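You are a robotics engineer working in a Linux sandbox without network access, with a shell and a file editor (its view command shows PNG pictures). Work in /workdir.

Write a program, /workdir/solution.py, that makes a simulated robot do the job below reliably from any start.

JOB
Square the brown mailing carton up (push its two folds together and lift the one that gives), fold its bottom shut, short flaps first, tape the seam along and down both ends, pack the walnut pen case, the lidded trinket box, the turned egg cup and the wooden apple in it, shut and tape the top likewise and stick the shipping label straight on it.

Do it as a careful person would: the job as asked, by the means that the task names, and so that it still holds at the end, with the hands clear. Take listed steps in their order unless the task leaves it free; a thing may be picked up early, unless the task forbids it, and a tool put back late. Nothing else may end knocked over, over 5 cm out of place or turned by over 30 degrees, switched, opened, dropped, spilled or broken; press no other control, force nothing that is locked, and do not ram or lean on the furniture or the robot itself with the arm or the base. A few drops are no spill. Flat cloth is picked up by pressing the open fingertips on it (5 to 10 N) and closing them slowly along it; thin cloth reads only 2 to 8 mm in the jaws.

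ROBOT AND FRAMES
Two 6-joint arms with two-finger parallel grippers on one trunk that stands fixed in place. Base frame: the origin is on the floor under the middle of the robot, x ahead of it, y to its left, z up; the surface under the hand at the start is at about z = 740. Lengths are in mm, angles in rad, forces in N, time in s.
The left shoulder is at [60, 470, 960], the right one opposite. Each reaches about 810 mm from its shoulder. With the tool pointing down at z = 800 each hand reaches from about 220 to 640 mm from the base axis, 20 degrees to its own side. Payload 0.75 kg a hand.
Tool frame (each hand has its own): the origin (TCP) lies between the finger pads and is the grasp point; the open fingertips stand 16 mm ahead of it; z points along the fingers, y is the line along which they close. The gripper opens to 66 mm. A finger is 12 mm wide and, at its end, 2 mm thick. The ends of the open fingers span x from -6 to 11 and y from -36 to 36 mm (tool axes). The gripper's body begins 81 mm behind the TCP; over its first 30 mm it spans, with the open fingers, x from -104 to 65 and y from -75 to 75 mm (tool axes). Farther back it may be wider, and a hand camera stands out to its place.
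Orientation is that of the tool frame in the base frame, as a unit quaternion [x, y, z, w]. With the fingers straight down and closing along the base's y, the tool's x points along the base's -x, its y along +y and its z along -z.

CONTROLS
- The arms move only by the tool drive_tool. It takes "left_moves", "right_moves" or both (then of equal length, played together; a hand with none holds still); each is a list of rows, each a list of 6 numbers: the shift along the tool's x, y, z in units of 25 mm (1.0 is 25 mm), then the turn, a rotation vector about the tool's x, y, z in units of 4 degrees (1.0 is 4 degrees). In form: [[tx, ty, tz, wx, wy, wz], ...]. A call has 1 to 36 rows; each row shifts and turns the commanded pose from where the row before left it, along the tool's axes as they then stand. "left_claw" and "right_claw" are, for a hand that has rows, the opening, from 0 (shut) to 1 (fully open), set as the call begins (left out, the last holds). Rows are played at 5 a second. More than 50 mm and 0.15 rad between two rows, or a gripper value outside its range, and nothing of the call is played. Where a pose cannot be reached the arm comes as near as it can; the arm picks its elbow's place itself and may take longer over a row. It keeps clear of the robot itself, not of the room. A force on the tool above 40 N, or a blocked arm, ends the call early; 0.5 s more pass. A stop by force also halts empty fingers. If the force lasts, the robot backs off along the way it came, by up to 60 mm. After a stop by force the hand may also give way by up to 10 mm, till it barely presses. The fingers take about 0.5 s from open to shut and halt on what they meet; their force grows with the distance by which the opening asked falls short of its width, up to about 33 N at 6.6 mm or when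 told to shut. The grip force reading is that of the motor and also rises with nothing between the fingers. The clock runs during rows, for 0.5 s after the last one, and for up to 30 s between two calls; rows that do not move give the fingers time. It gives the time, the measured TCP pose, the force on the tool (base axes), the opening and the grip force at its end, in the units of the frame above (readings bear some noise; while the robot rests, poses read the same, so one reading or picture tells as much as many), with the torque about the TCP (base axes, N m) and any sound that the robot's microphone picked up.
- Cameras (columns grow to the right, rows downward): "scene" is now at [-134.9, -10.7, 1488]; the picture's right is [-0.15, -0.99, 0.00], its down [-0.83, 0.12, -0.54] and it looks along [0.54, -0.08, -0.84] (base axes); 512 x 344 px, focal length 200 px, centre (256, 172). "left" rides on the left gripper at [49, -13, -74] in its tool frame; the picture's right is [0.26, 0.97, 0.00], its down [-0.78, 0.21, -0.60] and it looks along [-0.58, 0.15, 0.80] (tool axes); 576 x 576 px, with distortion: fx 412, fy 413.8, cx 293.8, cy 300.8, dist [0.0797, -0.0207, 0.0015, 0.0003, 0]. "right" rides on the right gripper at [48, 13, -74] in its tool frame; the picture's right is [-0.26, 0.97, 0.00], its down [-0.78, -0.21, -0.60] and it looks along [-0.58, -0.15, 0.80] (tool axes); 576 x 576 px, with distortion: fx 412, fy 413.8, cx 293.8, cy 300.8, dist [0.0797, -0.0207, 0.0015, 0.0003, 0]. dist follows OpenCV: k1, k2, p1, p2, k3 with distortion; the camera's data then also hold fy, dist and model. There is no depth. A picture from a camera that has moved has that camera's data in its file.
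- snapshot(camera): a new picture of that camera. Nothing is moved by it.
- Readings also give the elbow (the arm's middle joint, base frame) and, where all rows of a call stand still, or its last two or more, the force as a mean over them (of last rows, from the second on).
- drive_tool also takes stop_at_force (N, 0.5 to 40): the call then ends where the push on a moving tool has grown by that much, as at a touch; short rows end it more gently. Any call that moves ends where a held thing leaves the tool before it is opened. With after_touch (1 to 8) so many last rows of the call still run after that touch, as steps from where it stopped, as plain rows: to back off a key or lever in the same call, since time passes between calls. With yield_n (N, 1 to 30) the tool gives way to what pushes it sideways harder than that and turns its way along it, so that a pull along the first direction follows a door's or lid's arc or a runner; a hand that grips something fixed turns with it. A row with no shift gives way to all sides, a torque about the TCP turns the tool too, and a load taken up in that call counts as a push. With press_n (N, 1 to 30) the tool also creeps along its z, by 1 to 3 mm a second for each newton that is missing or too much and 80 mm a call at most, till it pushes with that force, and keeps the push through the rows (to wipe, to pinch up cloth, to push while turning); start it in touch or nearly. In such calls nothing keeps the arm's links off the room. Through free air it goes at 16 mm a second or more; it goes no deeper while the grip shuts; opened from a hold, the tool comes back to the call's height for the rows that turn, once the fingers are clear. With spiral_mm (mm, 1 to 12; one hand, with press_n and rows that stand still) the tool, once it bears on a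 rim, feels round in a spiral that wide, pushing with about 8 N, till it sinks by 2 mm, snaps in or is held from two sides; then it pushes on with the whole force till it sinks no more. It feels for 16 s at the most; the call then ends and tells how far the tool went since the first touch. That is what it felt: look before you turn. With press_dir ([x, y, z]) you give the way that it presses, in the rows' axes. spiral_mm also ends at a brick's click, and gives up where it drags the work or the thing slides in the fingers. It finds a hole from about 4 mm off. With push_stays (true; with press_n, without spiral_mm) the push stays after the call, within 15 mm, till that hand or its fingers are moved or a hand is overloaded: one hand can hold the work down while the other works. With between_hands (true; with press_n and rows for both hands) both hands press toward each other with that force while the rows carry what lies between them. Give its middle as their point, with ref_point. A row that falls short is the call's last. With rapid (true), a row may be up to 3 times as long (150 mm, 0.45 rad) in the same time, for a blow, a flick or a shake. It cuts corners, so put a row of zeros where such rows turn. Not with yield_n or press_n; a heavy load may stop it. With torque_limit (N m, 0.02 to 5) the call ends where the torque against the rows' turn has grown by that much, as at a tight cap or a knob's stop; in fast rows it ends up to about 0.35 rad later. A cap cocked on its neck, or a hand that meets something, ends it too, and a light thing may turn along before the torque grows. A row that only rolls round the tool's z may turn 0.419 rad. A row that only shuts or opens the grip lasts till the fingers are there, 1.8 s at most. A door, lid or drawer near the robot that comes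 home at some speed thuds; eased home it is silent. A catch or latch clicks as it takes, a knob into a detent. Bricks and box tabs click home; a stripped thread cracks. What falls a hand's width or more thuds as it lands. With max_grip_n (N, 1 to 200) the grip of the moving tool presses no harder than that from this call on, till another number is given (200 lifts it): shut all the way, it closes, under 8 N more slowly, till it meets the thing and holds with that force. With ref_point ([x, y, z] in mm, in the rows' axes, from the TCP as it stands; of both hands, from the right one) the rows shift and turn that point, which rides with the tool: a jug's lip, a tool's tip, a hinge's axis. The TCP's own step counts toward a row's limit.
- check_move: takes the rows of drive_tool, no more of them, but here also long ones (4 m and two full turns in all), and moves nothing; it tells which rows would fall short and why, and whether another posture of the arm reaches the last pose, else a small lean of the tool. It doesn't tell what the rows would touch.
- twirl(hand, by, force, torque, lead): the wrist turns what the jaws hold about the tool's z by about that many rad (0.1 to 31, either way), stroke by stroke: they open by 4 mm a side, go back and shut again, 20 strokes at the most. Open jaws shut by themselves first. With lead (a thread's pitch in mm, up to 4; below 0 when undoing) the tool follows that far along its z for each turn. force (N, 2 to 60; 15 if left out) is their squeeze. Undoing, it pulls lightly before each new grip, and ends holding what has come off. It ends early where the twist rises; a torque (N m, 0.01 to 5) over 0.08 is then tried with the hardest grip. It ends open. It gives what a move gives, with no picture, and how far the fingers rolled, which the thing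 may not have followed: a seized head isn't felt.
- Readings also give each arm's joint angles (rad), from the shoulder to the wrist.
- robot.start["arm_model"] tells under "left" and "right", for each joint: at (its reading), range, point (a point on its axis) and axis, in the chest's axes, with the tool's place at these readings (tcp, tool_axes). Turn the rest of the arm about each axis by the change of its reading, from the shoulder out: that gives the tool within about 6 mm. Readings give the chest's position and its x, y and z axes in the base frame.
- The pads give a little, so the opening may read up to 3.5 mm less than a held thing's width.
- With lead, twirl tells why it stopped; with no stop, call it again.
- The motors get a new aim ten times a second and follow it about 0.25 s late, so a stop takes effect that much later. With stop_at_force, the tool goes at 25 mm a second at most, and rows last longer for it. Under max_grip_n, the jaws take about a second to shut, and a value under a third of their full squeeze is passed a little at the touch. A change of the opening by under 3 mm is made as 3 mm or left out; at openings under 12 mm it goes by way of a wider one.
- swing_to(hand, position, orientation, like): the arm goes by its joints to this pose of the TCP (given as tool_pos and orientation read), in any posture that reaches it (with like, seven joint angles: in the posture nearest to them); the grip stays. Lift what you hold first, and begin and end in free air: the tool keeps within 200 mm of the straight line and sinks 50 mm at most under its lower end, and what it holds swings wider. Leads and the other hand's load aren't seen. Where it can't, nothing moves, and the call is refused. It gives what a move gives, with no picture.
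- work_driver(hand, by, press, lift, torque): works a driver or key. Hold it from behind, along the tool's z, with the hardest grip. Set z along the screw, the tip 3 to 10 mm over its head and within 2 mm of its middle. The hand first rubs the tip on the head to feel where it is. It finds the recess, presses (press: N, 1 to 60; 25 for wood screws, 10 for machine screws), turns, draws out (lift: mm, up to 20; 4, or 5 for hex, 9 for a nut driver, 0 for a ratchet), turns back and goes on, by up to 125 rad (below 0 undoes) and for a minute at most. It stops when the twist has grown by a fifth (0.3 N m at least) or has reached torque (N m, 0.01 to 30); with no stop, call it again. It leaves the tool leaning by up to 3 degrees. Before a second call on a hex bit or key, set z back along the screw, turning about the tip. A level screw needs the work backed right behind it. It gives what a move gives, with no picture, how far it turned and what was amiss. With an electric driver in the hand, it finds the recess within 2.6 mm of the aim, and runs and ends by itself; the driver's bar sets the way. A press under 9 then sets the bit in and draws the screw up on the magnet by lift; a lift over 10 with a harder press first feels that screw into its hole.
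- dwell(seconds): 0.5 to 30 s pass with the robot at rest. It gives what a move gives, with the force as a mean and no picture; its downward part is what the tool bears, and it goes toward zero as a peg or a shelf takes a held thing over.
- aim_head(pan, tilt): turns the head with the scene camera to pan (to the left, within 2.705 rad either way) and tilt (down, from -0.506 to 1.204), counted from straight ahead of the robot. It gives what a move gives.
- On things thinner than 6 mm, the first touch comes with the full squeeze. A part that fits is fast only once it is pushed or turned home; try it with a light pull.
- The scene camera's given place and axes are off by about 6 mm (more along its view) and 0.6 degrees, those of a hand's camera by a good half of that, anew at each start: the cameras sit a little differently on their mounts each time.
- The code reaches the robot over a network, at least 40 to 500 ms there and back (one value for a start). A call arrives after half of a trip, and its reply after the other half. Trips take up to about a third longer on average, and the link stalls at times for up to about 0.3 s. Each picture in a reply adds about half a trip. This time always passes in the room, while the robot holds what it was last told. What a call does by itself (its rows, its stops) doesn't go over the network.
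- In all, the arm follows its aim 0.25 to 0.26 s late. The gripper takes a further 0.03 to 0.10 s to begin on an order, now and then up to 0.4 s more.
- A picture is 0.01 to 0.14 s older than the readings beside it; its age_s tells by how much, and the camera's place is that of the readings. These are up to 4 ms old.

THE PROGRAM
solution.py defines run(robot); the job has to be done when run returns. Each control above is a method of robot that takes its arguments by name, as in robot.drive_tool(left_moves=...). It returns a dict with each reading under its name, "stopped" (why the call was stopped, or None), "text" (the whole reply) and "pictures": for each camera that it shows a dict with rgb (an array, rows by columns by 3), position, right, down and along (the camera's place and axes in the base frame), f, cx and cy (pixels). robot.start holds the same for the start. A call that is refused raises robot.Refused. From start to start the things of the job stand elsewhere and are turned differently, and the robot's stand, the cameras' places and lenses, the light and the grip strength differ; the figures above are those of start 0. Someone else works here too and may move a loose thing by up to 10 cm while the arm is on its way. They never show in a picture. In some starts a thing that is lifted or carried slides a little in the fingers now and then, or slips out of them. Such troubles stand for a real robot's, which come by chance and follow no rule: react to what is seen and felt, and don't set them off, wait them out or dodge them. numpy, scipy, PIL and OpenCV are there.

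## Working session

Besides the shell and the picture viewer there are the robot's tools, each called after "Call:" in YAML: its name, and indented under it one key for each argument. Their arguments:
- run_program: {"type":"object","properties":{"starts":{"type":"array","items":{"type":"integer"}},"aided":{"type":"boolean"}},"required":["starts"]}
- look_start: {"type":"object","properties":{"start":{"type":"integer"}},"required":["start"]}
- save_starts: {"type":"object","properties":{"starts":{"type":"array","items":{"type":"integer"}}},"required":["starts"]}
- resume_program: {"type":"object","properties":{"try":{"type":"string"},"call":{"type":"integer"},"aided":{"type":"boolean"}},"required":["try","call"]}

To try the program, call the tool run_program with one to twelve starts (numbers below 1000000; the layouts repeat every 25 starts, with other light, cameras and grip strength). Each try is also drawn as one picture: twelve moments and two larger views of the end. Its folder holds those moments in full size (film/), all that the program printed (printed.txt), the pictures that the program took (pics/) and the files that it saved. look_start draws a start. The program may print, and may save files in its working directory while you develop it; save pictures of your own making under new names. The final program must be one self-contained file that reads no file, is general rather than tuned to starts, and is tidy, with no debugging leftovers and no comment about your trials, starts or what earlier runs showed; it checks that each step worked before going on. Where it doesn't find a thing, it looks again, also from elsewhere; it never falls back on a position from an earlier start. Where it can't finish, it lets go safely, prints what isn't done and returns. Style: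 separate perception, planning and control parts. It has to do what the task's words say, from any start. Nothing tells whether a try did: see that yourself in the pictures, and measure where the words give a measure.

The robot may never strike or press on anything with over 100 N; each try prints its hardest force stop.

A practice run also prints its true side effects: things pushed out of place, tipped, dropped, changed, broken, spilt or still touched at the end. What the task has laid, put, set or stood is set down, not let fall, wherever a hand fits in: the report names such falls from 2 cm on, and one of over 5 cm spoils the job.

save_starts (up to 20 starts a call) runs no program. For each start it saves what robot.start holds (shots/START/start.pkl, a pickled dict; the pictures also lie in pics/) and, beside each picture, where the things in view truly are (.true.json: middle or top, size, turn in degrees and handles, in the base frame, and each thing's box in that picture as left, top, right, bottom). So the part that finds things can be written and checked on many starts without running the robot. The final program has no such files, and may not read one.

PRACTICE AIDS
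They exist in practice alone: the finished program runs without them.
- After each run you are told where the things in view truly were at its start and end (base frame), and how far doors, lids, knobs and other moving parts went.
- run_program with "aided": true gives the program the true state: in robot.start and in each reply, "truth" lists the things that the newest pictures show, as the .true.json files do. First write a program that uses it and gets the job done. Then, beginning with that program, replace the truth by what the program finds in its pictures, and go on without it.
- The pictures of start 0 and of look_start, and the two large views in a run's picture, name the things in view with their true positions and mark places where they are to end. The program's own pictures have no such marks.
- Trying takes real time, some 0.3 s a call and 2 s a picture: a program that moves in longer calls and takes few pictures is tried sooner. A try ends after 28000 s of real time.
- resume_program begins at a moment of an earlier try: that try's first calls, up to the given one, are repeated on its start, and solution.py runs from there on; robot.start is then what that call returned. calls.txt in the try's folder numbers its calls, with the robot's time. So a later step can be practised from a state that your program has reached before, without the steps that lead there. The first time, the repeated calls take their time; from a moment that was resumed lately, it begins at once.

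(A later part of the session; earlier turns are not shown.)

```bash
cd /workdir && cat src/44_poses.py src/50_control.py
```

```text
# ======================================================================================
# Planning: where the tool stands against the things (angles in degrees)
# ======================================================================================

WORK = Pose([366, -75, TABLE], rz(-48 * DEG))                    # where both hands reach the carton's bottom
PACKING = Pose([380, -85, TABLE], WORK.R)                        # and its top
TIPPED = Pose([390, -130, TABLE], rz(-68 * DEG) @ rx(-SQUARE))   # where it lies while it is turned over
PARKED = {"left": np.array([0.11, -0.22, 1.5, 0.62, 1.78, -1.48]),       # out of the way, watching the carton
          "right": np.array([-0.4, -0.26, 1.53, 0.57, 2.0, -1.85])}
SIGNS = (1, -1)
SPREAD = np.array([-68, 0, -68, 0])                              # the flaps while the carton is packed
UPRIGHT_GRIPS, ALL_GRIPS = (0, 8, 14, 20, 28), (0, 10, 20, 30, 40, 50)    # tilts of the tool

# The places in the carton, from its floor's middle. The gripper only fits in near the middle,
# so the last two items stand on the pen case.
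SLOTS = {"pen case": (0, -9, 0), "trinket box": (0, 43, 0), "egg cup": (36, -9, 26), "apple": (-34, -9, 26)}


def open_carton():
    """The carton as it stands to be packed."""
    return Carton(WORK).folded(90).over().placed(PACKING).resting()


def slot(carton, name):
    """An item's place in the carton, as a list of goals (cost, pose)."""
    return [(0, carton.pose @ Pose(np.add(SLOTS[name], FLOOR * Z)))]


def tip_at(point, R, x=3.8, y=0.0, z=FINGERTIP):
    """The tool pose with orientation R whose spot (x, y, z) lies at point."""
    return Pose(point - R @ [x, y, z], R)


def edge_at(point, R, depth, sign=-1):
    """As tip_at, for the fingers' edge that faces sign * x, depth behind the tips."""
    return tip_at(point, R, 3.8 + sign * (4.6 + 0.36 * depth), z=FINGERTIP - depth)


def swung(place, by):
    """The flat carton's place once it has been turned by its right end."""
    return place.turned(by * Z, place(45 * X))


def stop_pose(place, lean, out=2, height=2):
    """The shut fingers on the table, as a stop for the left fold. They tilt away as the wall rises."""
    R = place.R @ ry(-np.interp(lean, [50, 76], [30, 41]) * DEG) @ axes(-Z, -Y)
    return tip_at(place([-LONG / 2 - 1 - out, -36, height]), R, y=-2)


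def fold_pose(place, lean, over=None):
    """The open fingers' edges on the right fold, leaning over it by over. About square they slip
    down over it, which holds the carton on the table."""
    over = np.interp(lean, [10, 60, 78], [10, -5, -10]) if over is None else over
    fold = [LONG / 2 + 1 + SHORT * np.cos(lean * DEG), -10, 4.3 + SHORT * np.sin(lean * DEG)]
    depth = np.interp(lean, [2, 60, 85, 112], [7, 12, 12, 28])
    return edge_at(place(fold), place.R @ ry((20 - over) * DEG) @ axes(-Z, X), depth)


def overfold_pose(place, lean):
    """The same from above, to fold the carton beyond square."""
    return fold_pose(place, lean, np.interp(lean, [107, 142, 158], [55, 62, 72]))


def tips_on_flap(carton, k, angle, spot, R, face=-1, y=0.0):
    """The fingertips on a flap's outer (face -1) or inner face, at spot (along, from the crease)."""
    flap = carton.flap(k, 0, angle * DEG)
    normal = face * flap.R[:, 1]
    room = CARD / 2 + 4.6 * abs(normal @ R[:, 0]) + (0 if y else 2 * abs(normal @ R[:, 1]))
    return tip_at(flap([spot[0], 0, spot[1]]) + room * normal, R, y=y)


def flap_stroke(carton, k, along, stages, toward, y=0.0):
    """Poses that fold a flap in by its outer face, from stages (angle, distance from the crease,
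    lean of the tool). toward is the way of the tool's x in the crease's frame."""
    return [tips_on_flap(carton, k, angle, (along, distance),
                         carton.hinge(k).R @ rx(lean * DEG) @ axes(-Z, toward), y=y)
            for angle, distance, lean in stages]


def flap_spread(carton, k, angle, along):
    """The shut fingers that push a flap out: their edge on its free edge, later their tips on its face."""
    R = carton.hinge(k).R @ rx(np.interp(-angle, [0, 49, 75, 120], [20, 42, 42, 24]) * DEG) @ axes(-Z, Y)
    if angle < -62:
        return tips_on_flap(carton, k, angle, (along, 50), R, 1)
    return edge_at(carton.flap(k, 0, angle * DEG)([along, CARD / 2, FLAP]), R, 21)


def flap_pinch(carton, k, angle, spot, side, sign):
    """The tips on both faces of a flap, coming from its free edge (side 0) or its +x end (90)."""
    z = ry(side * DEG) @ -Z
    return carton.flap(k, 0, angle * DEG) @ tip_at([spot[0], 0, spot[1]], axes(z, sign * np.cross(Y, z)))


def carry_path(carton, goal, lifts):
    """The carton's poses on its way to goal, its lowest corner lifts above the table meanwhile."""
    corners = carton.placed(Pose()).boxes().reshape(-1, 3)
    between = [carton.pose.toward(goal.pose, share) for share in np.linspace(0, 1, len(lifts))]
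    return ([carton.pose] + [pose.shifted(Z * (TABLE + lift - pose(corners)[:, 2].min()))
                             for pose, lift in zip(between, lifts)] + [goal.pose])


def drawn_back(pose, stages, axis):
    """The pose drawn back and leant about its fingertips, for each of stages (distance, lean)."""
    return [pose.backed(back).turned(axis * lean * DEG, pose.backed(back)(FINGERTIP * Z)) for back, lean in stages]


GUN_GRIP = tip_at(np.array([-40, -17, 13]), axes(-Z, X))     # the tool in the gun's frame


def gun_lift(pose, pull, swerve):
    """The lying gun's poses as it is lifted. So that it doesn't twist in the fingers, it is first
    rolled up on edge on its nose, which meanwhile slides nearer by pull and swerves to the right."""
    nose, stages = Pose([150, -62, 0]), ((0, 0, 0), (8, 6, 0), (13, 30, 0.5), (18, 58, 1))
    raised = [pose @ Pose(np.array([-pull, -swerve, 2]) * share) @ nose
              @ Pose(R=rz(-share * swerve / 190) @ ry(pitch * DEG) @ rx(roll * DEG)) @ nose.inverse()
              for pitch, roll, share in stages]
    return raised + [raised[-1].shifted(55 * Z)]


def roller_pose(carton, x, z, rise):
    """The gun's pose with its roller at (x, 0, z) of the carton, its handle rise above the carton's -x."""
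    R = carton.pose.R @ ry(rise * DEG) @ axes(-Y, X)
    return Pose(carton.pose([x, 0, z]) - R @ ROLLER, R)


def label_pinch(pose, side, sign):
    """The tips on the end of the label that hangs over its feeder, coming from that side of it."""
    R = ry(28 * DEG) @ rz(side * DEG) @ axes(X, sign * Y)
    return pose @ tip_at(np.array([-30 - abs(side) / 15, 0, FEEDER_TOP]), R)


def label_descent(pose, side, sign):
    """The tool's poses that bring the label's far end down first, then the rest, to pose."""
    length, R = 80 + abs(side) / 15, ry(25 * DEG) @ rz(side * DEG) @ axes(X, sign * Y)
    return [pose @ tip_at(np.array([50 - length * np.cos(a), 0, 2 + length * np.sin(a)]), R)
            for a in np.linspace(40, 3 + abs(side) / 6, 5) * DEG]


def alike(pose, symmetry):
    """The poses in which a thing stands just as in this one."""
    return [pose @ Pose(R=rz(a)) for a in np.arange(0, 2 * np.pi - 1e-6, symmetry or 15 * DEG)]


def grips(thing, tilts):
    """(cost, the tool's pose in the thing's frame) for the ways to hold an item, cheapest first."""
    options = [(0.12 * tilt + 0.12 * abs(along) + (sign < 0) * 0.1,
                tip_at(np.array([along, 0, thing.hold]), ry(sign * tilt * DEG) @ axes(-Z, X),
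                       z=FINGERTIP - thing.depth))
               for tilt in tilts for sign in SIGNS[:1 + (tilt > 0)]
               for along in ((0, 25, -25) if thing.symmetry else (0,))]
    return sorted(options, key=lambda option: option[0])


# ======================================================================================
# Control
# ======================================================================================

MOST_GIVE = 6.6 * DEG    # with a joint much farther from its command, the robot takes the arm for blocked


class Hand:
    """What one arm has been told, and what it has read."""

    def __init__(self, name):
        self.name, self.arm = name, Arm(name)
        self.motor = self.read = self.force = self.gap = None
        self.sent = None             # the commanded pose, as the robot counts it
        self.goal = None             # the joint angles wanted, as motor readings
        self.sense = np.zeros(6)     # the way each joint moved last
        self.trim = np.zeros(6)      # correction learnt at the present goal
        self.bias = np.zeros(6)      # the part of such corrections that holds everywhere
        self.push = np.zeros(3)      # force that the tool is to exert
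        self.point = np.zeros(3)     # where on the tool it does so
        self.load = None             # weight (N) of what it carries, and its place on the tool
        self.held = None             # the name of the thing that it holds, and its pose on the tool

    @property
    def q(self):
        return self.goal + self.arm.offsets

    @property
    def aim(self):
        return self.arm.tool(self.q)

    @property
    def pose(self):
        return self.arm.tool(self.motor + self.arm.offsets)

    @property
    def carried(self):
        return THINGS[self.held[0]].blocks_at(self.held[1]) if self.held else []

    def balls(self, carried=()):
        return arm_balls(self.arm, self.motor + self.arm.offsets, hand_balls(self.gap, carried))

    def restart(self):
        """Takes the measured pose for the commanded one, as the robot does after a stop."""
        self.sent, self.goal = self.read, self.motor.copy()
        self.sense, self.trim, self.push = np.zeros(6), self.bias, np.zeros(3)

    @property
    def lag(self):
        return self.aim(self.point) - self.pose(self.point)

    def lean_in(self, sideways, upright, press=None):
        """Adds the push that makes up for the tool's lag, up to the given forces. Along press,
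        if that is given, the push is just that."""
        free = np.eye(3) if press is None else np.eye(3) - np.outer(unit(press), unit(press))
        values, ways = np.linalg.eigh(self.arm.stiffness(self.q, self.aim(self.point)))
        stiffness = ways * np.minimum(values, 0.8) @ ways.T
        push = free @ (self.push + 0.8 * stiffness @ free @ self.lag)
        push[:2] *= min(1, sideways / (np.linalg.norm(push[:2]) + 1e-9))
        push[2] = np.clip(push[2], -upright, upright)
        self.push = push if press is None else push + press

    def row(self, q, push=None):
        """The row that leads to true joint angles q, ahead of friction, push and load."""
        goal = q - self.arm.offsets
        step = goal - self.goal
        self.sense = np.clip(self.sense + step / (0.15 * DEG), -1, 1)
        self.trim = self.bias + (self.trim - self.bias) * np.exp(-np.abs(step) / (6 * DEG))
        self.goal, tool = goal, self.arm.tool(q)
        if push is not None:
            self.push = np.array(push, float)
        torques = self.arm.torques(q, self.push, tool(self.point))
        if self.load is not None:
            torques += self.arm.torques(q, Z * self.load[0], tool(self.load[1]))
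        ahead, give = self.trim - self.arm.friction_lag(q, self.sense), torques / JOINT_STIFFNESS
        share = np.min((MOST_GIVE - ahead * np.sign(give)) / np.maximum(np.abs(give), 1e-6))
        command = goal + ahead + min(share, 1) * give
        target = self.arm.tool(np.clip(command, *(JOINT_RANGE + [0.01, -0.01]).T))
        distance, angle = self.sent.apart(target)
        target = self.sent.toward(target, min(1, 49 / max(distance, 1e-6), 0.147 / max(angle, 1e-6)))
        change, self.sent = self.sent.inverse() @ target, target
        return [*map(float, change.p / 25), *map(float, turn_vector(change.R) / (4 * DEG))]


class Body:
    """Moves the arms along true poses. Raises Failed where the robot stops them."""

    def __init__(self, robot):
        self.robot, self.sounds = robot, ""
        self.hands = {name: Hand(name) for name in HANDS}
        self.left, self.right = self.hands["left"], self.hands["right"]
        self.take(robot.start)
        for hand in self.hands.values():
            hand.restart()

    def take(self, reply):
        self.reply = reply
        self.sounds += reply.get("heard") or ""
        for name, hand in self.hands.items():
            hand.read = Pose(reply[f"{name}_tool_pos"],
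                             Rotation.from_quat(reply[f"{name}_orientation"]).as_matrix())
            rough = np.delete(np.array(reply[f"{name}_joint angles"], float), 2)
            fine = hand.arm.joints(hand.read, rough)
            agree = fine is not None and np.max(np.abs(fine - rough)) < 0.008
            hand.motor = fine if agree else rough
            hand.force = np.array(reply[f"{name}_force"], float)
            hand.gap = reply[f"{name}_finger_gap"]

    def follow(self, paths, claws=None, pushes=None, **options):
        """Plays joint paths ({hand: one set of angles a row}) together. pushes gives, for a
        hand, the force to exert at each row."""
        count = max(len(path) for path in paths.values())
        for first in range(0, count, 36):
            call = dict(options)
            for hand, path in paths.items():
                force = (pushes or {}).get(hand, [None])
                call[f"{hand.name}_moves"] = [
                    hand.row(path[min(k, len(path) - 1)], force[min(k, len(force) - 1)])
                    for k in range(first, min(first + 36, count))]
                if claws and hand in claws:
                    call[f"{hand.name}_claw"] = float(np.clip(claws[hand] / FULL_GAP, 0, 1))
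            self.take(self.robot.drive_tool(**call))
            if self.reply["stopped"] or "out of reach" in self.reply["text"]:
                for hand in paths:
                    hand.restart()
                raise Failed(f"a move was stopped ({self.reply['stopped'] or 'out of reach'})")

    def travel(self, hand, corners, speed=170.0, gap=None):
        """Goes through sets of joint angles. Rows can't lead through a straight wrist, so that
        stretch is made by the joints."""
        legs = [[corners[0]]]
        for a, b in zip(corners, corners[1:]):
            if a[4] * b[4] < 0:
                before, after = np.clip((a[4] + np.sign(a[4]) * np.array([-0.2, 0.2])) / (a[4] - b[4]), 0, 1)
                legs[-1].append(a + (b - a) * before)
                legs.append([a + (b - a) * after])
            legs[-1].append(b)
        for leg in legs:
            if leg is not legs[0]:
                self.swing(hand, leg[0])
            self.follow({hand: joint_path(hand.arm, leg, speed)}, None if gap is None else {hand: gap})

    def swing(self, hand, q):
        goal = q - hand.arm.offsets
        target = hand.arm.tool(goal)
        self.take(self.robot.swing_to(
            hand=hand.name, position=target.p.tolist(), like=np.insert(goal, 2, 0.0).tolist(),
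            orientation=Rotation.from_matrix(target.R).as_quat().tolist()))
        sense = np.sign(goal - hand.goal)
        hand.restart()
        if self.reply["stopped"] or np.max(np.abs(hand.motor - goal)) > 0.2:
            raise Failed(f"the {hand.name} arm did not swing through")
        hand.sent, hand.goal, hand.sense = target, goal, sense

    def move(self, goals, speed=120.0, pushes=None, rows=1, **options):
        """Moves hands straight to poses ({hand: pose, or a list of poses}), together."""
        ways = {hand: [hand.aim] + (way if isinstance(way, list) else [way])
                for hand, way in goals.items()}
        paths = straight_paths({hand: (hand.arm, hand.q, way) for hand, way in ways.items()}, speed, rows)
        ramps = {hand: np.linspace(hand.push, force, len(paths[hand]) + 1)[1:]
                 for hand, force in (pushes or {}).items()}
        self.follow(paths, pushes=ramps, **options)

    def press(self, pushes, rows=3):
        """Changes the forces that hands exert ({hand: force}) where they stand."""
        self.move({hand: hand.aim for hand in pushes}, pushes=pushes, rows=rows)

    def bear_down(self, hand, force):
        """Presses down with a hand that nearly touches, till it reads that much more force."""
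        free = hand.force[2]
        for _ in range(7):
            missing = force - (hand.force[2] - free)
            if missing < 0.25 * force:
                return
            self.press({hand: hand.push - missing * Z})
        raise Failed("the fingers find nothing to press on")

    def trace(self, goals, step=9.0, most=(12, 12), extra=1, gaps=None, press=None, astray=np.inf):
        """As move, but step by step, pushing as hard as it takes to stay on the way, within
        most (sideways and upright, N), and with the force press if that is given. extra more
        steps are spent at the end. gaps gives a hand's openings along the way. It gives up where
        a hand lags by more than astray."""
        ways = {hand: (hand.arm, hand.q, [hand.aim] + (way if isinstance(way, list) else [way]))
                for hand, way in goals.items()}
        paths = straight_paths(ways, step / (2 * ROW_TIME), spin=0.06)
        count = len(next(iter(paths.values())))
        for k in range(0, count + 2 * extra, 2):
            for hand in goals:
                hand.lean_in(*most, press)
            claws = {hand: np.interp((k + 2) / count, np.linspace(0, 1, len(each)), each)
                     for hand, each in (gaps or {}).items()}
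            self.follow({hand: path[k:k + 2] or path[-1:] for hand, path in paths.items()}, claws)
            if any(np.linalg.norm(hand.lag * [0.6, 0.6, 1]) > astray for hand in goals):
                raise Failed("a hand is held up")

    def settle(self, *hands, within=1.2):
        """Corrects the command until the free-moving hands read where they should be."""
        for _ in range(4):
            off = [hand for hand in hands if np.any(np.array(hand.pose.apart(hand.aim))
                                                    > [within, 0.6 * within * DEG])]
            if not off:
                break
            for hand in off:
                miss = hand.goal - hand.motor
                clear = np.abs(miss) > 0.08 * DEG
                gain = np.where(miss * hand.sense < 0, 0.4, 0.8) * clear    # less where a joint turns back
                hand.sense = np.where(clear, np.sign(miss), hand.sense)
                hand.trim = np.clip(hand.trim + gain * miss, -3 * DEG, 3 * DEG)
            self.follow({hand: [hand.q] for hand in off})
        for hand in hands:
            hand.bias = np.clip(0.8 * hand.bias + 0.2 * hand.trim, -1.5 * DEG, 1.5 * DEG)

    def claw(self, gap, *hands):
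        self.follow({hand: [hand.q] * 4 for hand in hands}, dict.fromkeys(hands, gap))

    def wait(self, seconds):
        self.take(self.robot.dwell(seconds=seconds))

    def aim_head(self, pan, tilt):
        self.take(self.robot.aim_head(pan=pan, tilt=tilt))


class Eyes:
    """Takes pictures, corrected for what is known of each camera, with the robot masked out."""

    def __init__(self, body):
        self.body, self.gains, self.head_error = body, {}, Pose()

    def view(self, hand=None):
        """A view from a hand's camera, or from the head's."""
        name = hand.name if hand else "scene"
        picture = self.body.robot.snapshot(camera=name)["pictures"][name]
        view = View(picture, hand and hand.name, hand and hand.motor.copy(), self.gains.get(name, 1.0))
        if hand:
            motor = hand.arm.joints(view.pose @ CAMERA_MOUNT[name].inverse(), hand.motor)
            if motor is not None and np.max(np.abs(motor - hand.motor)) < 0.03:
                view.motor = motor
            view.pose = camera_pose(hand.arm, view.motor)
            view.hide_fingers(view.pose @ hand.arm.mount.inverse(), hand.gap)
        else:
            view.pose = view.pose @ self.head_error
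        for other in self.body.hands.values():
            if other is not hand:
                view.hide(other.balls())
        return view
```

```bash
cd /workdir && cat src/46_planner.py
```

```text
# ======================================================================================
# Planning: the hands' ways for each part of the job
# ======================================================================================


class Planner:
    """Chooses ways for the two arms among the given blocks. Raises Failed where there is none."""

    def __init__(self, left, right, blocks):
        self.left, self.right, self.blocks = left, right, list(blocks)

    def way(self, what, arms, options, gap, parts=(), carried=(), enough=25.0):
        """The best of options (cost, poses, detail) for one of the arms, clear of parts too."""
        room, options = Room(self.blocks + list(parts)), list(options)
        ways = [best_way(arm, options, gap, room, carried, enough) for arm in arms]
        if not any(ways):
            raise Failed(f"there is no room or reach to {what}")
        return max(filter(None, ways), key=lambda way: min(way.room, enough) - way.cost)

    def viewing(self, arms, target, distance, directions, parts):
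        """A pose from which a hand's camera sees target, in one of the directions from it."""
        ways = []
        for arm in arms:
            options = [(k, [looking(arm, target + distance * unit(direction), target, up, 22 * DEG)], None)
                       for k, direction in enumerate(directions) for up in (Z, X, -X, Y, -Y)
                       if abs(unit(direction) @ up) < 0.95]
            ways.append(best_way(arm, options, FULL_GAP, Room(self.blocks + parts), enough=40))
        if not any(ways):
            raise Failed("there is no place to look from")
        return max(filter(None, ways), key=lambda way: min(way.room, 40) - way.cost)

    # ---- the carton

    def sliding(self, start, goal):
        """The open fingertips on the flat carton, from start to goal: on its middle, or to turn it, on its end."""
        x, across = (215, X) if start.apart(goal)[1] > DEG else (SHORT / 2, Y)
        spots = [tip_at(np.array([x, 0, 11]), axes(-Z, sign * across)) for sign in SIGNS]
        options = [(0, [(start @ spot).backed(60), start @ spot, goal @ spot], None) for spot in spots]
        return self.way("slide the carton", [self.right, self.left], options, FULL_GAP)

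    def squaring(self, place, lean=2):
        """The ways of the hand that stops the left fold and of the one that lifts the right, from lean
        on. They cost the more, the longer the lever is on which the soft first joint has to push."""
        stop = [stop_pose(place, lean, 18, 70), stop_pose(place, lean), stop_pose(place, 90), stop_pose(place, 90).backed(170)]
        first = fold_pose(place, lean).shifted(8 * place.R[:, 0])
        lift = ([first.shifted(70 * Z), first] + [fold_pose(place, each) for each in (25, 50, 78) if each > lean]
                + [overfold_pose(place, each) for each in (78, 110, 145)])
        ways = []
        for what, arm, poses, gap in (("stop the left fold", self.left, stop, 0),
                                      ("lift the right fold", self.right, lift, FULL_GAP)):
            lever = abs((poses[1].p - arm.shoulder) @ place.R[:, 1])
            ways.append(self.way(what, [arm], [(0.4 * max(lever - 375, 0), poses, None)], gap))
        return ways

    def standing_up(self, carton):
        """A pinch of the lying carton's upper wall that stands it at the place of work."""
        goal = carton.placed(PACKING if carton.flaps[1, 0] > 1 else WORK).resting()
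        path, options = carry_path(carton, goal, [45, 45, 45, 42, 38, 32, 26, 20, 16]), []
        for sign in SIGNS:
            grip = carton.placed(Pose()).hinge(2) @ Pose([0, 0, -3], axes(-Z, sign * X))
            poses = (drawn_back(carton.pose @ grip, ((105, 36), (50, 27), (25, 16)), -carton.pose.R[:, 0])
                     + [pose @ grip for pose in path]
                     + drawn_back(goal.pose @ grip, ((50, 10), (105, 25)), goal.pose.R[:, 0]))
            options.append((0, poses, goal))
        return self.way("stand the carton up", [self.right], options, 56)

    def tipping(self, carton):
        """The two hands' ways that clasp the carton's ends and lay it on its side. Their detail is
        the outward direction of the wall at each pose."""
        path, ways = carry_path(carton, carton.placed(TIPPED).resting(), [22] * 9), []
        for arm, end in ((self.left, -1), (self.right, 1)):
            options = []
            for roll, first, last in itertools.product(range(0, 360, 30), *[(0, -14, 14)] * 2):
                tilts = np.interp(np.arange(len(path)), [1, len(path) - 2], [first, last]) * DEG
                toward = rx(roll * DEG) @ Y
                poses = [pose @ tip_at(np.array([end * END, -24, 26]),
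                                       axes(np.sin(tilt) * toward - end * np.cos(tilt) * X, toward),
                                       x=3.8 + 4.6 * np.clip(tilt / 0.1, -1, 1))
                         for pose, tilt in zip(path, tilts)]
                options.append((0.1 * abs(first - last), [poses[0].backed(25)] + poses + [poses[-1].backed(25)],
                                [end * pose.R[:, 0] for pose in path]))
            ways.append(self.way("tip the carton over", [arm], options, 36))
        return ways

    def spreading(self, carton):
        """The ways that push both long flaps out from inside."""
        ways = []
        for arm, k, sign in ((self.left, 2, 1), (self.right, 0, -1)):
            options = []
            for along in (55, 65, 45, 35):
                poses = [flap_spread(carton, k, angle, sign * along)
                         for angle in np.linspace(carton.flaps[0, k] / DEG + 14, -120, 10)]
                options.append((0.6 * abs(along - 55), [poses[0].shifted(45 * Z)] + poses, None))
            ways.append(self.way("spread the flaps", [arm], options, 0, carton.blocks(without=[k])))
        return ways

    def raising(self, carton):
        """The pinches that bring the spread long flaps upright again."""
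        ways = []
        for arm, k in ((self.left, 2), (self.right, 0)):
            options = []
            for sign, side in itertools.product(SIGNS, (30, 15, 45)):
                poses = [flap_pinch(carton, k, angle, (50, FLAP - 24), side, sign)
                         for angle in np.linspace(carton.flaps[0, k] / DEG, 10, 9)]
                options.append((0.3 * abs(side - 30), [poses[0].backed(50)] + poses, None))
            ways.append(self.way("raise the flaps", [arm], options, 26, carton.blocks(without=[k])))
        return ways

    def folding_short(self, carton):
        """The strokes that fold both short flaps: the left with shut fingers, the right with one
        of its open ones, so that it ends as a wedge between the flaps. They are offset so as to
        push the tube square."""
        angles, parts = (-25, -10, 10, 30, 50, 70, 92), carton.blocks(without=[1, 3])
        shut, spread, offset = [], [], np.clip(1.2 * (90 - carton.lean / DEG), -6, 6)
        for sign, most in itertools.product(SIGNS, (80, 70, 60)):
            stages = zip(angles, (51, 51, 51, 51, 48, 45, 42), np.minimum((80, 80, 75, 58, 46, 42, 42), most))
            shut.append((0.5 * (80 - most), flap_stroke(carton, 3, offset + 22, stages, sign * X), None))
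            stages = zip(angles, (51, 51, 51, 51, 56, 61, 63), np.minimum((80, 80, 72, 55, 36, 16, 0), most))
            spread.append((0.5 * (80 - most), flap_stroke(carton, 1, offset - 22, stages, sign * X, sign * 34), None))
        parts = [part for part in parts if part.size[0] > SHORT + 10]
        return (self.way("fold the near short flap", [self.left], shut, 0, parts),
                self.way("fold the far short flap", [self.right], spread, FULL_GAP, parts))

    def pinching_long(self, carton):
        """The left hand's pinch on the end of its long flap, which folds that over the short ones."""
        options = []
        for side, sign in itertools.product((90, 80, 70, 60), SIGNS):
            spot = ry(side * DEG) @ [0, 0, -26] + [LONG / 2 - 2.5, 0, FLAP - 14 * (side / 90) ** 2]
            poses = [flap_pinch(carton, 2, angle, spot[::2], side, sign)
                     for angle in [*np.linspace(carton.flaps[0, 2] / DEG, 62, 9), 40]]
            options.append((0.15 * abs(90 - side), [poses[0].backed(45)] + poses + [poses[-1].backed(45)], None))
        return self.way("pinch the long flap", [self.left], options, 24)

    def pushing_long(self, carton):
        """The right hand's stroke that folds the other long flap."""
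        angles = np.linspace(min(carton.flaps[0, 0] / DEG, 30) - 16, 92, 9)
        stages = list(zip(angles, np.linspace(56, 52, 9), np.clip(85 - angles, 10, 36)))
        return self.way("fold the long flap", [self.right],
                        [(0, flap_stroke(carton, 0, -55, stages, sign * Y), None) for sign in SIGNS], 24)

    def pressing_long(self, carton):
        """The left hand's stroke that presses its half folded long flap home."""
        angles = np.linspace(15, 91, 7)
        stages = list(zip(angles, [54] * 7, np.clip(85 - angles, 5, 45)))
        return self.way("press the long flap", [self.left],
                        [(0, flap_stroke(carton, 2, 60, stages, sign * X), None) for sign in SIGNS], 0)

    def holding_shut(self, carton):
        """The left hand's way down on both long flaps, a finger on each."""
        R = carton.pose.R @ ry(-15 * DEG) @ axes(-Z, -X)
        return self.way("hold the flaps down", [self.left],
                        [(0, [tip_at(carton.pose([-72, 0, LID + z]), R) for z in (68, 39, 27, 14, 0)], None)], FULL_GAP)

    def holding_aside(self, carton):
        """The left hand's way down on its long flap, out of the gun's path."""
        pose = tip_at(carton.pose([-60, 58, LID]), carton.pose.R @ rx(-35 * DEG) @ axes(-Z, -Y), x=-0.8)
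        return self.way("hold the carton", [self.left], [(0, [pose.shifted(25 * Z), pose], None)], 40)

    # ---- tape and label

    def taking_gun(self, pose, grip=GUN_GRIP):
        """The way that lifts the gun. Its detail is the gun's pose once the fingers have shut,
        which turns it a little where the wrist can't roll to suit it."""
        options = []
        for swerve, pull, twist in itertools.product((0, 30, 60, 90), (0, 30, 60), (0, 4, -4, 8, -8, 12, -12)):
            held = pose.turned(Z * twist * DEG, pose(grip.p))
            poses = [(held @ grip).backed(110)] + [each @ grip for each in gun_lift(held, pull, swerve)]
            options.append((0.1 * (pull + swerve) + abs(twist), poses, held))
        return self.way("take the tape gun", [self.right], options, 50, enough=15)

    def taping(self, carton, grip=GUN_GRIP):
        """The gun's way over the carton. Its detail is the handle's rise on the far wall and on the near
        one. The more squarely the handle points at a wall, the harder the fingers can press the roller on."""
        out, options = END + ROLLER_RADIUS, []
        for far, near in itertools.product((160, 148, 138), (20, 28, 36)):
            stages = [(out + 15, 6, 110), (out, 0, far), (out, 25, far), (out, 50, 120), (85, 64, 90), (85, 64, 70), (85, 64, 50),
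                      (-90, 64, 50), (-out, 45, near), (-out, -4, near), (-out, -4, 62), (-out - 50, 10, 62)]
            if roller_pose(carton, *stages[1])(ROLL)[2] > TABLE + ROLL_RADIUS:
                options.append((0.3 * near + 0.5 * (160 - far), [roller_pose(carton, *stage) @ grip for stage in stages], (far, near)))
        return self.way("tape the seam", [self.right], options, GUN.width, carried=GUN.blocks_at(grip.inverse()))

    def labelling(self, pose, carton):
        """The ways that take the label and bring it down, and that of the hand that presses it.
        Their detail is the label's pose on the carton."""
        plans = []
        for (arm, other), sign, side in itertools.product(((self.left, self.right), (self.right, self.left)),
                                                          SIGNS, sorted(range(-75, 76, 15), key=abs)):
            pinch = label_pinch(pose, side, sign)
            takes = [(0.2 * (70 - back), [pinch.backed(back), pinch, pinch.shifted(pose.R @ [-8, 0, 20]),
                                          pinch.shifted(100 * Z).backed(back - 20)], None) for back in (70, 40)]
            take = best_way(arm, takes, 30, Room(self.blocks + carton.blocks()), enough=15)
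            for heading, flap in itertools.product((0, np.pi), SIGNS) if take else ():
                goal = carton.pose @ Pose([0, 33 * flap, LID], rz(heading))
                descent = label_descent(goal, side, sign)
                lay = best_way(arm, [(0, [descent[0].shifted(25 * Z)] + descent + [descent[-1].backed(90)], goal)],
                               8, Room(self.blocks))
                presses = [(0, [goal @ tip_at(np.array([x, 0, z]), ry(15 * DEG) @ axes(-Z, turned * X))
                                for x, z in ((38, 30), (38, 0), (-40, 0))], goal) for turned in SIGNS]
                press = best_way(other, presses, 30, Room(self.blocks))
                if lay and press and ball_gap(lay.balls[-2], press.balls[1]) > 5:
                    ways = take, lay, press
                    merit = sum(min(way.room, 15) - way.cost - 4 * (way.start[4] < 0) for way in ways)
                    plans.append((merit - 0.15 * abs(side) + flap, ways))
        if not plans:
            raise Failed("there is no room or reach to move the label")
        return max(plans, key=lambda plan: plan[0])[1]

    # ---- the items

    def takes(self, thing, pose, room, tilts):
        """(the tool's pose on the item, way) for the ways to take it, cheapest first. A way's detail
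        is the item's pose."""
        for (cost, grip), arm in itertools.product(grips(thing, tilts), (self.right, self.left)):
            options = ((cost, [(each @ grip).backed(105), each @ grip, (each @ grip).shifted(45 * Z)], each)
                       for each in alike(pose, thing.symmetry) if arm.may_reach(pose.p))
            take = best_way(arm, options, min(thing.width + 18, FULL_GAP), room, enough=12)
            if take:
                yield grip, take

    def putting(self, arm, thing, grip, goals, parts, rise=20):
        """The way that sets an item, held by grip, at the best of goals (cost, pose), or None."""
        options = ((cost, [(each @ grip).shifted(35 * Z).backed(rise), (each @ grip).shifted(35 * Z),
                           each @ grip, (each @ grip).backed(rise + 45)], each)
                   for cost, goal in goals if arm.may_reach(goal.p) for each in alike(goal, thing.symmetry))
        return best_way(arm, options, thing.width + 8, Room(self.blocks + parts), enough=12)

    def moving(self, thing, pose, goals, parts, tilts, rise=20):
        """The ways that take an item at pose and set it at the best of goals (cost, pose), or None."""
        best, top = None, -np.inf
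        for grip, take in self.takes(thing, pose, Room(self.blocks + parts), tilts) if goals else ():
            if 24 - take.cost - goals[0][0] <= top:
                break
            put = self.putting(take.arm, thing, grip, goals, parts, rise)
            if put and put.start[4] * take.start[4] > 0:
                score = min(take.room, 12) + min(put.room, 12) - take.cost - put.cost
                if score > top:
                    best, top = (take, put), score
        return best

    def raking(self, thing, pose, parts):
        """A list with the way, if there is one, of shut fingers that hook behind one end of a long item
        and swing it nearer. Its detail holds the item's poses on the way."""

        def remote(pose):    # how far the wrist has to go to grip it
            return min(np.linalg.norm(pose(170 * end * X) - self.right.shoulder) for end in SIGNS)

        room, options = Room(self.blocks + parts), []
        for each, end, angle in itertools.product(alike(pose, np.pi), SIGNS, (55, 40, 25)):
            track = [each.turned(-end * a * DEG * Z, each(-60 * end * X)) for a in np.linspace(0, angle, 5)]
            gain = remote(each) - remote(track[-1])
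            if gain > angle and room.clearance(dots(np.concatenate([on(thing.skin) for on in track[1:]]))) > 4:
                for tilt, skew, sign in itertools.product((15, 25, 35, 45, 52), (0, 25, -25), SIGNS):
                    hook = edge_at(np.array([52 * end, 20, 26]), rz(skew * DEG) @ rx(tilt * DEG) @ axes(-Z, sign * Y), 16, -sign)
                    behind = hook.shifted(8 * Y)
                    poses = [(each @ behind).shifted(55 * Z), each @ behind, *[on @ hook for on in track[1:]],
                             (track[-1] @ behind).shifted(55 * Z)]
                    options.append((0.5 * tilt + 0.1 * abs(skew) - 0.1 * gain, poses, track))
        return list(filter(None, [best_way(self.right, options, 0, room, enough=15)]))

    def packs_from(self, name, pose, rakes=1):
        """Whether an item at pose can be packed once the carton stands open, or at least be moved by the right hand."""
        thing, carton = THINGS[name], open_carton().folded(1.2 * SPREAD)
        parts = carton.blocks()
        return (any(take.arm is self.right and take.room > 8
                    for _, take in self.takes(thing, pose, Room(self.blocks + parts), ALL_GRIPS))
                or bool(self.moving(thing, pose, slot(carton, name), parts, UPRIGHT_GRIPS, 100))
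                or any(way.room > 8 and self.packs_from(name, way.detail[-1], 0)
                       for way in (self.raking(thing, pose, parts) if thing.symmetry and rakes else ())))


# ======================================================================================
# Planning: the use of the table
# ======================================================================================


def later_ways(planner):
    """The ways and the carton's blocks for all that is done to it once it stands."""
    open_down, open_up = Carton(WORK).resting(), open_carton()
    tipped = open_down.folded(90).placed(TIPPED).resting()
    ways = [*planner.tipping(open_down.folded(90)), planner.standing_up(tipped.over()),
            *planner.spreading(open_up), *planner.raising(open_up.folded(SPREAD)),
            *planner.folding_short(open_up), planner.pinching_long(open_up), planner.taping(open_up)]
    under_flaps = block([-END - 15, -SHORT - 15, 0], [END + 15, SHORT + 15, HEIGHT]).placed(PACKING)
    return ways, open_down.blocks() + tipped.blocks() + [under_flaps]


def early_ways(planner, places):
    """The same for sliding the flat carton through places, squaring it at the last and standing it up."""
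    place = places[-1]
    slid = place @ Pose([-30, 0, 0])
    ways = [*planner.squaring(place), planner.standing_up(lying_carton(slid, SQUARE))]
    cartons = [lying_carton(each, lean * DEG) for each, lean in ((place, 45), (place, 90), (slid, 115), (slid, 145))]
    for start, goal in zip(places, places[1:]):
        ways.append(planner.sliding(start, goal))
        cartons += [lying_carton(start.toward(goal, share), FLAT_LEAN) for share in (0.35, 0.7, 1)]
    return ways, [part for carton in cartons for part in carton.blocks()]


def slidings(start):
    """(cost, places) for the ways to shift and turn the flat carton, cheapest first."""
    plans, askew = [], [wrap(yaw * DEG - start.yaw) for yaw in (-87, -80)]
    for by in {0.0} | {np.clip(by, -most * DEG, most * DEG) for by in askew for most in (10, 20, 40) if abs(by) > 6 * DEG}:
        turning = (6 + 0.1 * abs(by) / DEG) * bool(by)
        plans.append((turning, [start] + [swung(start, by)] * bool(by)))
        for x, y in itertools.product(range(366, 427, 12), range(-215, -105, 15)):
            place = on_table(x, y, start.yaw + by)
            cost = turning + 6 + 0.03 * (start.apart(place)[0] + np.hypot(x - 400, y + 165))
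            plans += [(cost, [start, *between, place]) for between in ([[swung(start, by)], [swung(place, -by)]] if by else [[]])]
    return sorted(plans, key=lambda plan: plan[0])


def swept_room(ways, blocks):
    """The room that ways and blocks take up as low down as things stand."""
    balls = np.concatenate([each for way in ways for each in way.balls])
    return Room(blocks, balls[balls[:, 2] - balls[:, 3] < TABLE + 90])


def intrudes(room, name, pose, margin=12.0):
    return room.clearance(dots(pose(THINGS[name].skin))) < margin


def plan_workplace(left, right, fixtures, table, things, start):
    """Where the flat carton, now at start, is best squared up: the places that it is to be slid to,
    the room that is needed for the job then, and the things that stand in it."""
    bare = Planner(left, right, fixtures + blocks_of(things, ITEMS))
    stuck = ["label"] + [name for name in ITEMS
                         if not any(bare.takes(THINGS[name], things[name], Room(bare.blocks), ALL_GRIPS))]
    best, least = None, np.inf
    for fixed, extra in ((stuck + ["tape gun"], 0), (stuck, 30)):
        planner = Planner(left, right, fixtures + blocks_of({name: things[name] for name in fixed}))
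        later = None
        for cost, places in slidings(start):
            if extra + cost >= least:
                break
            try:
                ways, blocks = early_ways(planner, places)
                later = later or later_ways(planner)
            except Failed:
                continue
            if not any(intrudes(Room(blocks), name, things[name], 6) for name in fixed):
                room = swept_room(ways + later[0], blocks + later[1])
                loose = [name for name in things if name not in fixed and intrudes(room, name, things[name])]
                cost += (extra + 3 * len(loose) + 2 * max(0, 15 - min(way.room for way in ways[:2]))
                         + sum(way.cost for way in ways))
                rooms = [room, Room(planner.blocks + lying_carton(start, FLAT_LEAN).blocks())]
                if cost < least and ("tape gun" not in loose or free_spots("tape gun", things["tape gun"], table, rooms, 1)):
                    best, least = (places[1:], room, loose), cost
    if best is None:
        raise Failed("there is no place to square the carton up")
    return best


def free_spots(name, pose, table, rooms, count):
    """(cost, pose) for the best places on the table, clear of rooms, where a thing that is now at
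    pose could stand. Cheap are those that the right arm, which packs, reaches with ease."""
    thing, shoulder, spots = THINGS[name], Arm("right").shoulder, []
    for x, y in itertools.product(range(240, 660, 20), range(-800, 400, 15)):
        outward = np.array([x, y]) - shoulder[:2]
        cost = np.clip(0.08 * (np.linalg.norm(outward) - 520), 0, 12) + 0.006 * np.hypot(x - pose.p[0], y - pose.p[1])
        yaws = {"pen case": np.arctan2(*outward[::-1]) + np.array([0, 0.5, -0.5, SQUARE]),
                "tape gun": pose.yaw + np.array([0, 0.2, -0.2, -0.4] if outward[1] < 150 else [])}
        spots += [(cost + k, on_table(x, y, yaw)) for k, yaw in enumerate(yaws.get(name, [pose.yaw]))]
    rim = cv2.convexHull(np.float32(thing.skin[thing.skin[:, 2] < 1, :2]))[:, 0]
    free = ((cost, spot) for cost, spot in sorted(spots, key=lambda each: each[0])
            if all(cv2.pointPolygonTest(table, tuple(spot([*xy, 0])[:2]), True) > 8 for xy in 0.72 * rim)
            and not any(intrudes(room, name, spot, 18) for room in rooms))
    return list(itertools.islice(free, count))
```

```bash
cd /workdir && cat src/25_things.py src/60_cell.py
```

```text
# ======================================================================================
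# Models of the things
# ======================================================================================

LONG, SHORT, HEIGHT, FLAP, CARD = 210.0, 140.0, 101.0, 71.0, 3.4
SQUARE = np.pi / 2


class Block:
    """A box-shaped solid: its middle's pose, its size and the radius of its upright edges."""

    def __init__(self, pose, size, rounding=0.0):
        self.pose, self.size, self.rounding = pose, np.array(size, float), rounding

    @property
    def corners(self):
        return box_corners(self.pose, self.size)

    @property
    def skin(self):
        """Points all round its sides."""
        half = self.size / 2
        angles = np.linspace(0, 2 * np.pi, 13)[:-1]
        core = np.array([[x, y] for x in np.linspace(-1, 1, 7) for y in np.linspace(-1, 1, 7)
                         if max(abs(x), abs(y)) == 1]) * (half[:2] - self.rounding)
        ring = self.rounding * np.column_stack([np.cos(angles), np.sin(angles)])
        rim = np.unique(np.round((core[:, None] + ring).reshape(-1, 2)), axis=0)
        return self.pose([[x, y, z] for x, y in rim for z in (-half[2], 0, half[2])])

    def placed(self, pose):
        return Block(pose @ self.pose, self.size, self.rounding)


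def block(low, high, rounding=0.0):
    low, high = np.array(low, float), np.array(high, float)
    return Block(Pose((low + high) / 2), high - low, rounding)


class Carton:
    """The carton. Its frame lies in the tube's middle, x along the long walls and z toward the
    end that is worked on. Walls 0 to 3 face -y, +x, +y and -x. lean is the short walls' angle
    to x; flaps holds the inward angles of the four flaps at the +z end, then at the other."""

    def __init__(self, pose, lean=SQUARE, flaps=None):
        self.pose, self.lean = pose, lean
        self.flaps = np.zeros((2, 4)) if flaps is None else np.array(flaps, float)

    def placed(self, pose):
        return Carton(pose, self.lean, self.flaps)

    def wall(self, k):
        """The middle of a wall's inner face: x along the wall, y into the carton."""
        middle = (X * LONG / 2 if k % 2 else -rz(self.lean)[:, 0] * SHORT / 2) * (1 if k < 2 else -1)
        return self.pose @ Pose(middle, rz((self.lean if k % 2 else 0) + np.pi * (k // 2)))

    def hinge(self, k, end=0):
        """The middle of a flap's crease: x along it, y into the carton, z out of the tube."""
        return (self.wall(k) @ Pose(R=ry(np.pi * end))
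                @ Pose([0, -CARD / 2, HEIGHT / 2 - 3.6 * (k % 2)]))

    def flap(self, k, end=0, angle=None):
        """As hinge, but with z along the flap."""
        return self.hinge(k, end) @ Pose(R=rx(-(self.flaps[end, k] if angle is None else angle)))

    def blocks(self, without=()):
        """The walls and flaps, without the given flaps of the end that is worked on."""
        parts = []
        for k, width in enumerate((LONG, SHORT) * 2):
            tall = HEIGHT / 2 - 3.6 * (k % 2)
            wall = block([-width / 2 - 1, -CARD, -tall], [width / 2 + 1, 0, tall])
            sheet = block([2.5 - width / 2, -CARD / 2, 0], [width / 2 - 2.5, CARD / 2, FLAP + 0.3])
            parts.append(wall.placed(self.wall(k)))
            parts += [sheet.placed(self.flap(k, end)) for end in (0, 1) if end or k not in without]
        return parts

    def boxes(self, without=()):
        return np.array([part.corners for part in self.blocks(without)])

    def resting(self):
        """The carton moved up or down onto the table."""
        low = self.boxes(without=range(4))[..., 2].min()
        return self.placed(self.pose.shifted(Z * (TABLE - low)))

    def folded(self, degrees):
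        """The carton with the flaps of the end that is worked on at these angles."""
        return Carton(self.pose, self.lean, [np.ones(4) * degrees * DEG, self.flaps[1]])

    @property
    def place(self):
        """Where a lying carton lies, as lying_carton takes it."""
        return on_table(*self.wall(0).p[:2], self.pose.yaw)

    def over(self):
        """The same carton, with the other end as the one that is worked on."""
        return Carton(self.pose @ Pose(R=rx(np.pi)), np.pi - self.lean, self.flaps[::-1, [2, 1, 0, 3]])


def lying_carton(place, lean):
    """The carton on its front wall, with the bottom as the end that is worked on. place lies
    under that wall's middle, with x from the left fold to the right one and y to the top."""
    middle = [np.cos(lean) * SHORT / 2, 0, np.sin(lean) * SHORT / 2 + CARD]
    return Carton(place @ Pose(middle, rx(np.pi / 2)), lean)


FLAT_LEAN = 2 * DEG
FLAT_BOXES = lying_carton(Pose(), FLAT_LEAN).boxes()
FLAT_MIDDLE = np.array([SHORT / 2, 0, 5])
LID, FLOOR, END = HEIGHT / 2 + CARD / 2, 1.5 * CARD - HEIGHT / 2, LONG / 2 + CARD    # of the shut carton


def lathe(profile, x=0.0, y=0.0):
    """Points on a round solid, from (radius, height) pairs."""
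    angles = np.arange(36) * np.pi / 18
    return np.array([[x + r * np.cos(a), y + r * np.sin(a), z] for r, z in profile for a in angles])


class Thing:
    """A loose thing, in a frame that lies on the table under its middle: the blocks that it
    fills, and what it looks like as {colour: convex solids}. symmetry is the least turn that
    leaves it the same (0 if round). It is gripped along its y, where it is width wide, at
    height hold and depth behind the fingertips."""

    def __init__(self, blocks, looks, symmetry=0.0, width=0.0, hold=0.0, depth=0.0):
        self.blocks, self.looks, self.symmetry = blocks, looks, symmetry
        self.width, self.hold, self.depth = width, hold, depth
        self.skin = np.concatenate([part.skin for part in blocks])

    def blocks_at(self, pose):
        return [part.placed(pose) for part in self.blocks]


def round_item(width, height, colour, profiles, hold, depth):
    return Thing([block([-width / 2, -width / 2, 0], [width / 2, width / 2, height], width / 2)],
                 {colour: [lathe(profile) for profile in profiles]}, 0.0, width, hold, depth)


def blocks_of(things, without=()):
    """The blocks of things ({name: pose})."""
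    return [part for name, pose in things.items() if name not in without for part in THINGS[name].blocks_at(pose)]


PEN_CASE = block([-72, -20, 0], [72, 20, 26])
LABEL, FEEDER_TOP = block([-50, -30, -0.2], [50, 30, 0]), 75.0
HANDLE = block([-153, -27, 15], [-24, -6, 43])
ROLLER, ROLLER_RADIUS = np.array([141.5, -50.7, 29.0]), 12.0
ROLL, ROLL_RADIUS = np.array([36, 9.5, 29.0]), 54.0
THINGS = {
    "tape gun": Thing([block([-154, -28, 13], [-20, -5, 45]), block([-19, -46, 0], [91, 64, 56], 54),
                       block([60, -63, 0], [154, -20, 56])],
                      {"red": [HANDLE.corners, lathe([(37, 53)], 36, 9.5)],
                       "tape": [lathe([(54, 5), (54, 53)], 36, 9.5)]}, 2 * np.pi, 21),
    "label": Thing([block([-27, -61, 0], [94, 61, FEEDER_TOP]), LABEL.placed(Pose(Z * FEEDER_TOP))],
                   {"white": [LABEL.corners + Z * FEEDER_TOP]}, 2 * np.pi),
    "trinket box": round_item(52, 43, "purple", [[(25, 0), (26, 27), (23, 34), (4, 43)]], 22, 9),
    "apple": round_item(54, 41, "orange", [[(13, 0), (23, 7), (27, 19), (24, 31), (15, 38)]], 19, 8),
    "pen case": Thing([PEN_CASE], {"walnut": [PEN_CASE.corners]}, np.pi, 40, 19, 8),
    "egg cup": round_item(44, 42, "pale", [[(19, 0), (19, 4), (8, 14)], [(8, 12), (18, 24), (22, 42)]], 39, 13)}
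ITEMS = ("pen case", "trinket box", "egg cup", "apple")
GUN = THINGS["tape gun"]

TABLE_TOP = block([-400, -1500, 600], [1500, 1500, TABLE])
STAND = [block([-400, -800, 770], [198, 800, 838]),      # what the robot keeps out of: its platform and shoulders
         *[block([60 - r, y - r, 826], [60 + r, y + r, top], 85) for y in (-470, 470) for r, top in ((115, 920), (85, 1000))]]
UNSEEN = block([0, -900, TABLE], [900, 900, 850])        # what things may fill till they are found


def backdrop(things):
    """The room behind the farthest of the things, where the board with the instructions leans."""
    front = max([600.0] + [part.corners[:, 0].max() for part in blocks_of(things)]) + 35
    return block([0, -900, 0], [400, 900, 330]).placed(Pose([front, 0, TABLE], ry(20 * DEG)))
# ======================================================================================
# The job: keeping track of the scene and getting about in it
# ======================================================================================


class Cell:
    """The robot, and what it knows of the table and the things on it."""

    def __init__(self, robot):
        self.body = Body(robot)
        self.eyes = Eyes(self.body)
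        self.left, self.right = self.body.left, self.body.right
        self.fixtures, self.table, self.gun_home = STAND + [UNSEEN], None, None
        self.things, self.packed, self.carton = {}, {}, None     # packed: poses in the carton's frame

    def planner(self, without=()):
        return Planner(self.left.arm, self.right.arm, self.fixtures + blocks_of(self.things, without))

    def carton_blocks(self, carton=None):
        """The carton's blocks, and those of what is in it."""
        carton = carton or self.carton
        if carton is None:
            return []
        return carton.blocks() + [part.placed(carton.pose) for part in blocks_of(self.packed)]

    # ---- getting about

    def other(self, hand):
        return self.left if hand is self.right else self.right

    def go(self, hand, q, gap=None):
        """Takes a hand to joint angles q, clear of everything, and opens it to gap."""
        room = Room([TABLE_TOP] + self.fixtures + blocks_of(self.things) + self.carton_blocks(),
                    self.other(hand).balls(self.other(hand).carried))
        balls = hand_balls(hand.gap if gap is None else gap, hand.carried)
        self.body.travel(hand, plan_route(hand.arm, balls, hand.q, q, room, hand.held), gap=gap)

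    def begin(self, way):
        """Takes a hand to the start of its way, and returns that hand."""
        hand = self.body.hands[way.arm.name]
        self.go(hand, way.start, None if hand.held else way.gap)
        self.body.settle(hand, within=3)
        return hand

    def alone(self, way):
        """As begin, with the other hand out of the way."""
        self.park(self.other(self.body.hands[way.arm.name]))
        return self.begin(way)

    def free_hands(self):
        return [hand for hand in (self.left, self.right) if not hand.held and not hand.push.any()]

    def parked(self):
        return [hand for hand in (self.left, self.right) if np.abs(hand.q - PARKED[hand.name]).max() < 0.2]

    def park(self, *hands):
        """Takes the given hands, or both, out of the way, unless they hold or press something."""
        for hand in hands or (self.left, self.right):
            if hand in self.free_hands() and hand not in self.parked():
                self.go(hand, PARKED[hand.name])
                if hand.gap < 45:
                    self.body.claw(FULL_GAP, hand)

    # ---- seeing

    def calibrate(self):
        """Finds the flat carton and measures the cameras and the arms against it."""
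        body, eyes, arms = self.body, self.eyes, {name: hand.arm for name, hand in self.body.hands.items()}
        body.follow({hand: joint_path(hand.arm, [hand.q, PARKED[name]]) for name, hand in body.hands.items()},
                    dict.fromkeys(body.hands.values(), FULL_GAP))
        for pan, tilt in ((-0.25, 0.9), (-0.6, 0.9), (0.2, 0.9)):
            body.aim_head(pan, tilt)
            flat = find_on_table(eyes.view(), {"card": list(FLAT_BOXES)}, np.pi, facing=-SQUARE)
            if flat:
                break
        else:
            raise Failed("the flat carton isn't to be seen")
        outlines, fingertips = [], []
        for name, hand in body.hands.items():
            views, hand.arm.errors = [], np.zeros(12)
            for q in in_turn(hand.q, calibration_postures(hand.arm, flat(FLAT_MIDDLE))):
                self.go(hand, q)
                views.append(eyes.view(hand))
            self.park(hand)
            eyes.gains[name] = colour_gains(views, flat)
            for view in views:
                view.balance(eyes.gains[name])
            outlines += filter(None, [lock_on(view, flat(FLAT_BOXES)) for view in views])
            fingertips.append(Fingertips(views))
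        if min(sum(outline.view.hand == name for outline in outlines) for name in HANDS) < 4:
            raise Failed("the hands' cameras don't show the flat carton well")
        flat, misses = calibrate(arms, outlines, fingertips, flat)
        if max(misses[:len(outlines)]) > 2.5:
            raise Failed("the pictures of the flat carton don't agree")
        body.aim_head(-0.25, 0.9)
        eyes.head_error = Pose()
        head = eyes.view()
        eyes.gains["scene"] = colour_gains([head], flat)
        head.balance(eyes.gains["scene"])
        eyes.head_error = head_error(head, flat)
        self.carton, self.table = lying_carton(flat, FLAT_LEAN), find_table(head)

    def solids(self, without=()):
        """What may hide a thing or be taken for it: the carton and the other things."""
        carton = [] if self.carton is None or "carton" in without else list(self.carton.boxes())
        held = {hand.held[0]: hand.pose @ hand.held[1] for hand in (self.left, self.right) if hand.held}
        return carton + [points for name, pose in {**self.things, **held}.items() if name not in without
                         for solids in placed_looks(THINGS[name].looks, pose).values() for points in solids]

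    def sight(self, name, view, anywhere=False):
        """Notes where the view shows a thing, near its known place or anywhere. False if nowhere."""
        thing = THINGS[name]
        pose = find_on_table(view, thing.looks, thing.symmetry, None if anywhere else self.things[name],
                             self.solids([name]))
        if pose:
            self.things[name] = pose
        return bool(pose)

    def seek(self, names):
        """Finds things with the head's camera, and failing that with those of the hands."""
        head = self.eyes.view()
        missing = [name for name in list(names) if not (name in self.things and self.sight(name, head))]
        if missing:
            self.park()
            head = self.eyes.view()
            missing = [name for name in missing if not self.sight(name, head, True)]
        for x, y in ((420, 130), (600, 0), (600, -250), (400, -550), (330, -200)):
            if missing:
                hand = self.alone(self.planner().viewing([hand.arm for hand in self.free_hands()], on_table(x, y).p, 380,
                                                         [Z - 0.4 * X, Z - X], self.carton_blocks()))
                view = self.eyes.view(hand)
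                missing = [name for name in missing if not self.sight(name, view, True)]
        if missing:
            raise Failed(f"the {missing[0]} isn't to be seen")

    def approach(self, name, plan):
        """Takes a hand to the start of the first of the ways that plan() gives for a thing, and
        plans anew by what its camera shows there, or on the way. Returns the hand and the ways, or None."""
        sure = False
        for _ in range(5):
            ways = plan()
            if not ways:
                return None
            first, before = ways[0], self.things[name]
            if not (sure or faces(first, before(THINGS[name].skin))):
                first = self.planner().viewing([first.arm], before.p, 270, [Z + k * unit(first.arm.shoulder - before.p)
                                               for k in (0.5, 1, 2, 4)], self.carton_blocks())
            hand = self.alone(first)
            if sure:
                return hand, ways
            sure = self.sight(name, self.eyes.view(hand)) and self.things[name].apart(before)[0] < 18
            if not sure:
                self.park(hand)
                self.seek([name])
        raise Failed(f"the {name} isn't where it seems to be")

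    def has_slid(self, hand, by):
        """Whether what a hand holds is seen to have shifted by that much anywhere; that is noted."""
        name, before = hand.held
        views = [self.eyes.view(each) for each in (None, self.other(hand))]
        now = fit_held(views, THINGS[name].looks, hand.pose, before, self.solids([name])) or before
        slid = np.abs(now(THINGS[name].skin) - before(THINGS[name].skin)).max() > by
        if slid:
            hand.held = name, now
        return slid

    def track(self, *hands, flaps=(), slack=16.0, shapes=()):
        """Notes where the head, the parked hands and the given ones see the carton, and the angles of the given
        flaps. It is looked for within slack of where it should be, then farther off and in other shapes."""
        views = [self.eyes.view(hand) for hand in (None, *hands, *self.parked())]
        others = self.solids(["carton"])
        carton = fit_carton(views, self.carton, others, flaps, slack)
        if carton is None:
            guess = find_carton(views[0], [self.carton, *shapes], others)
            carton = guess and fit_carton(views, guess, others, flaps, slack)
        if carton is None:
            raise Failed("the carton isn't as it should be")
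        self.carton = carton
        return carton
```

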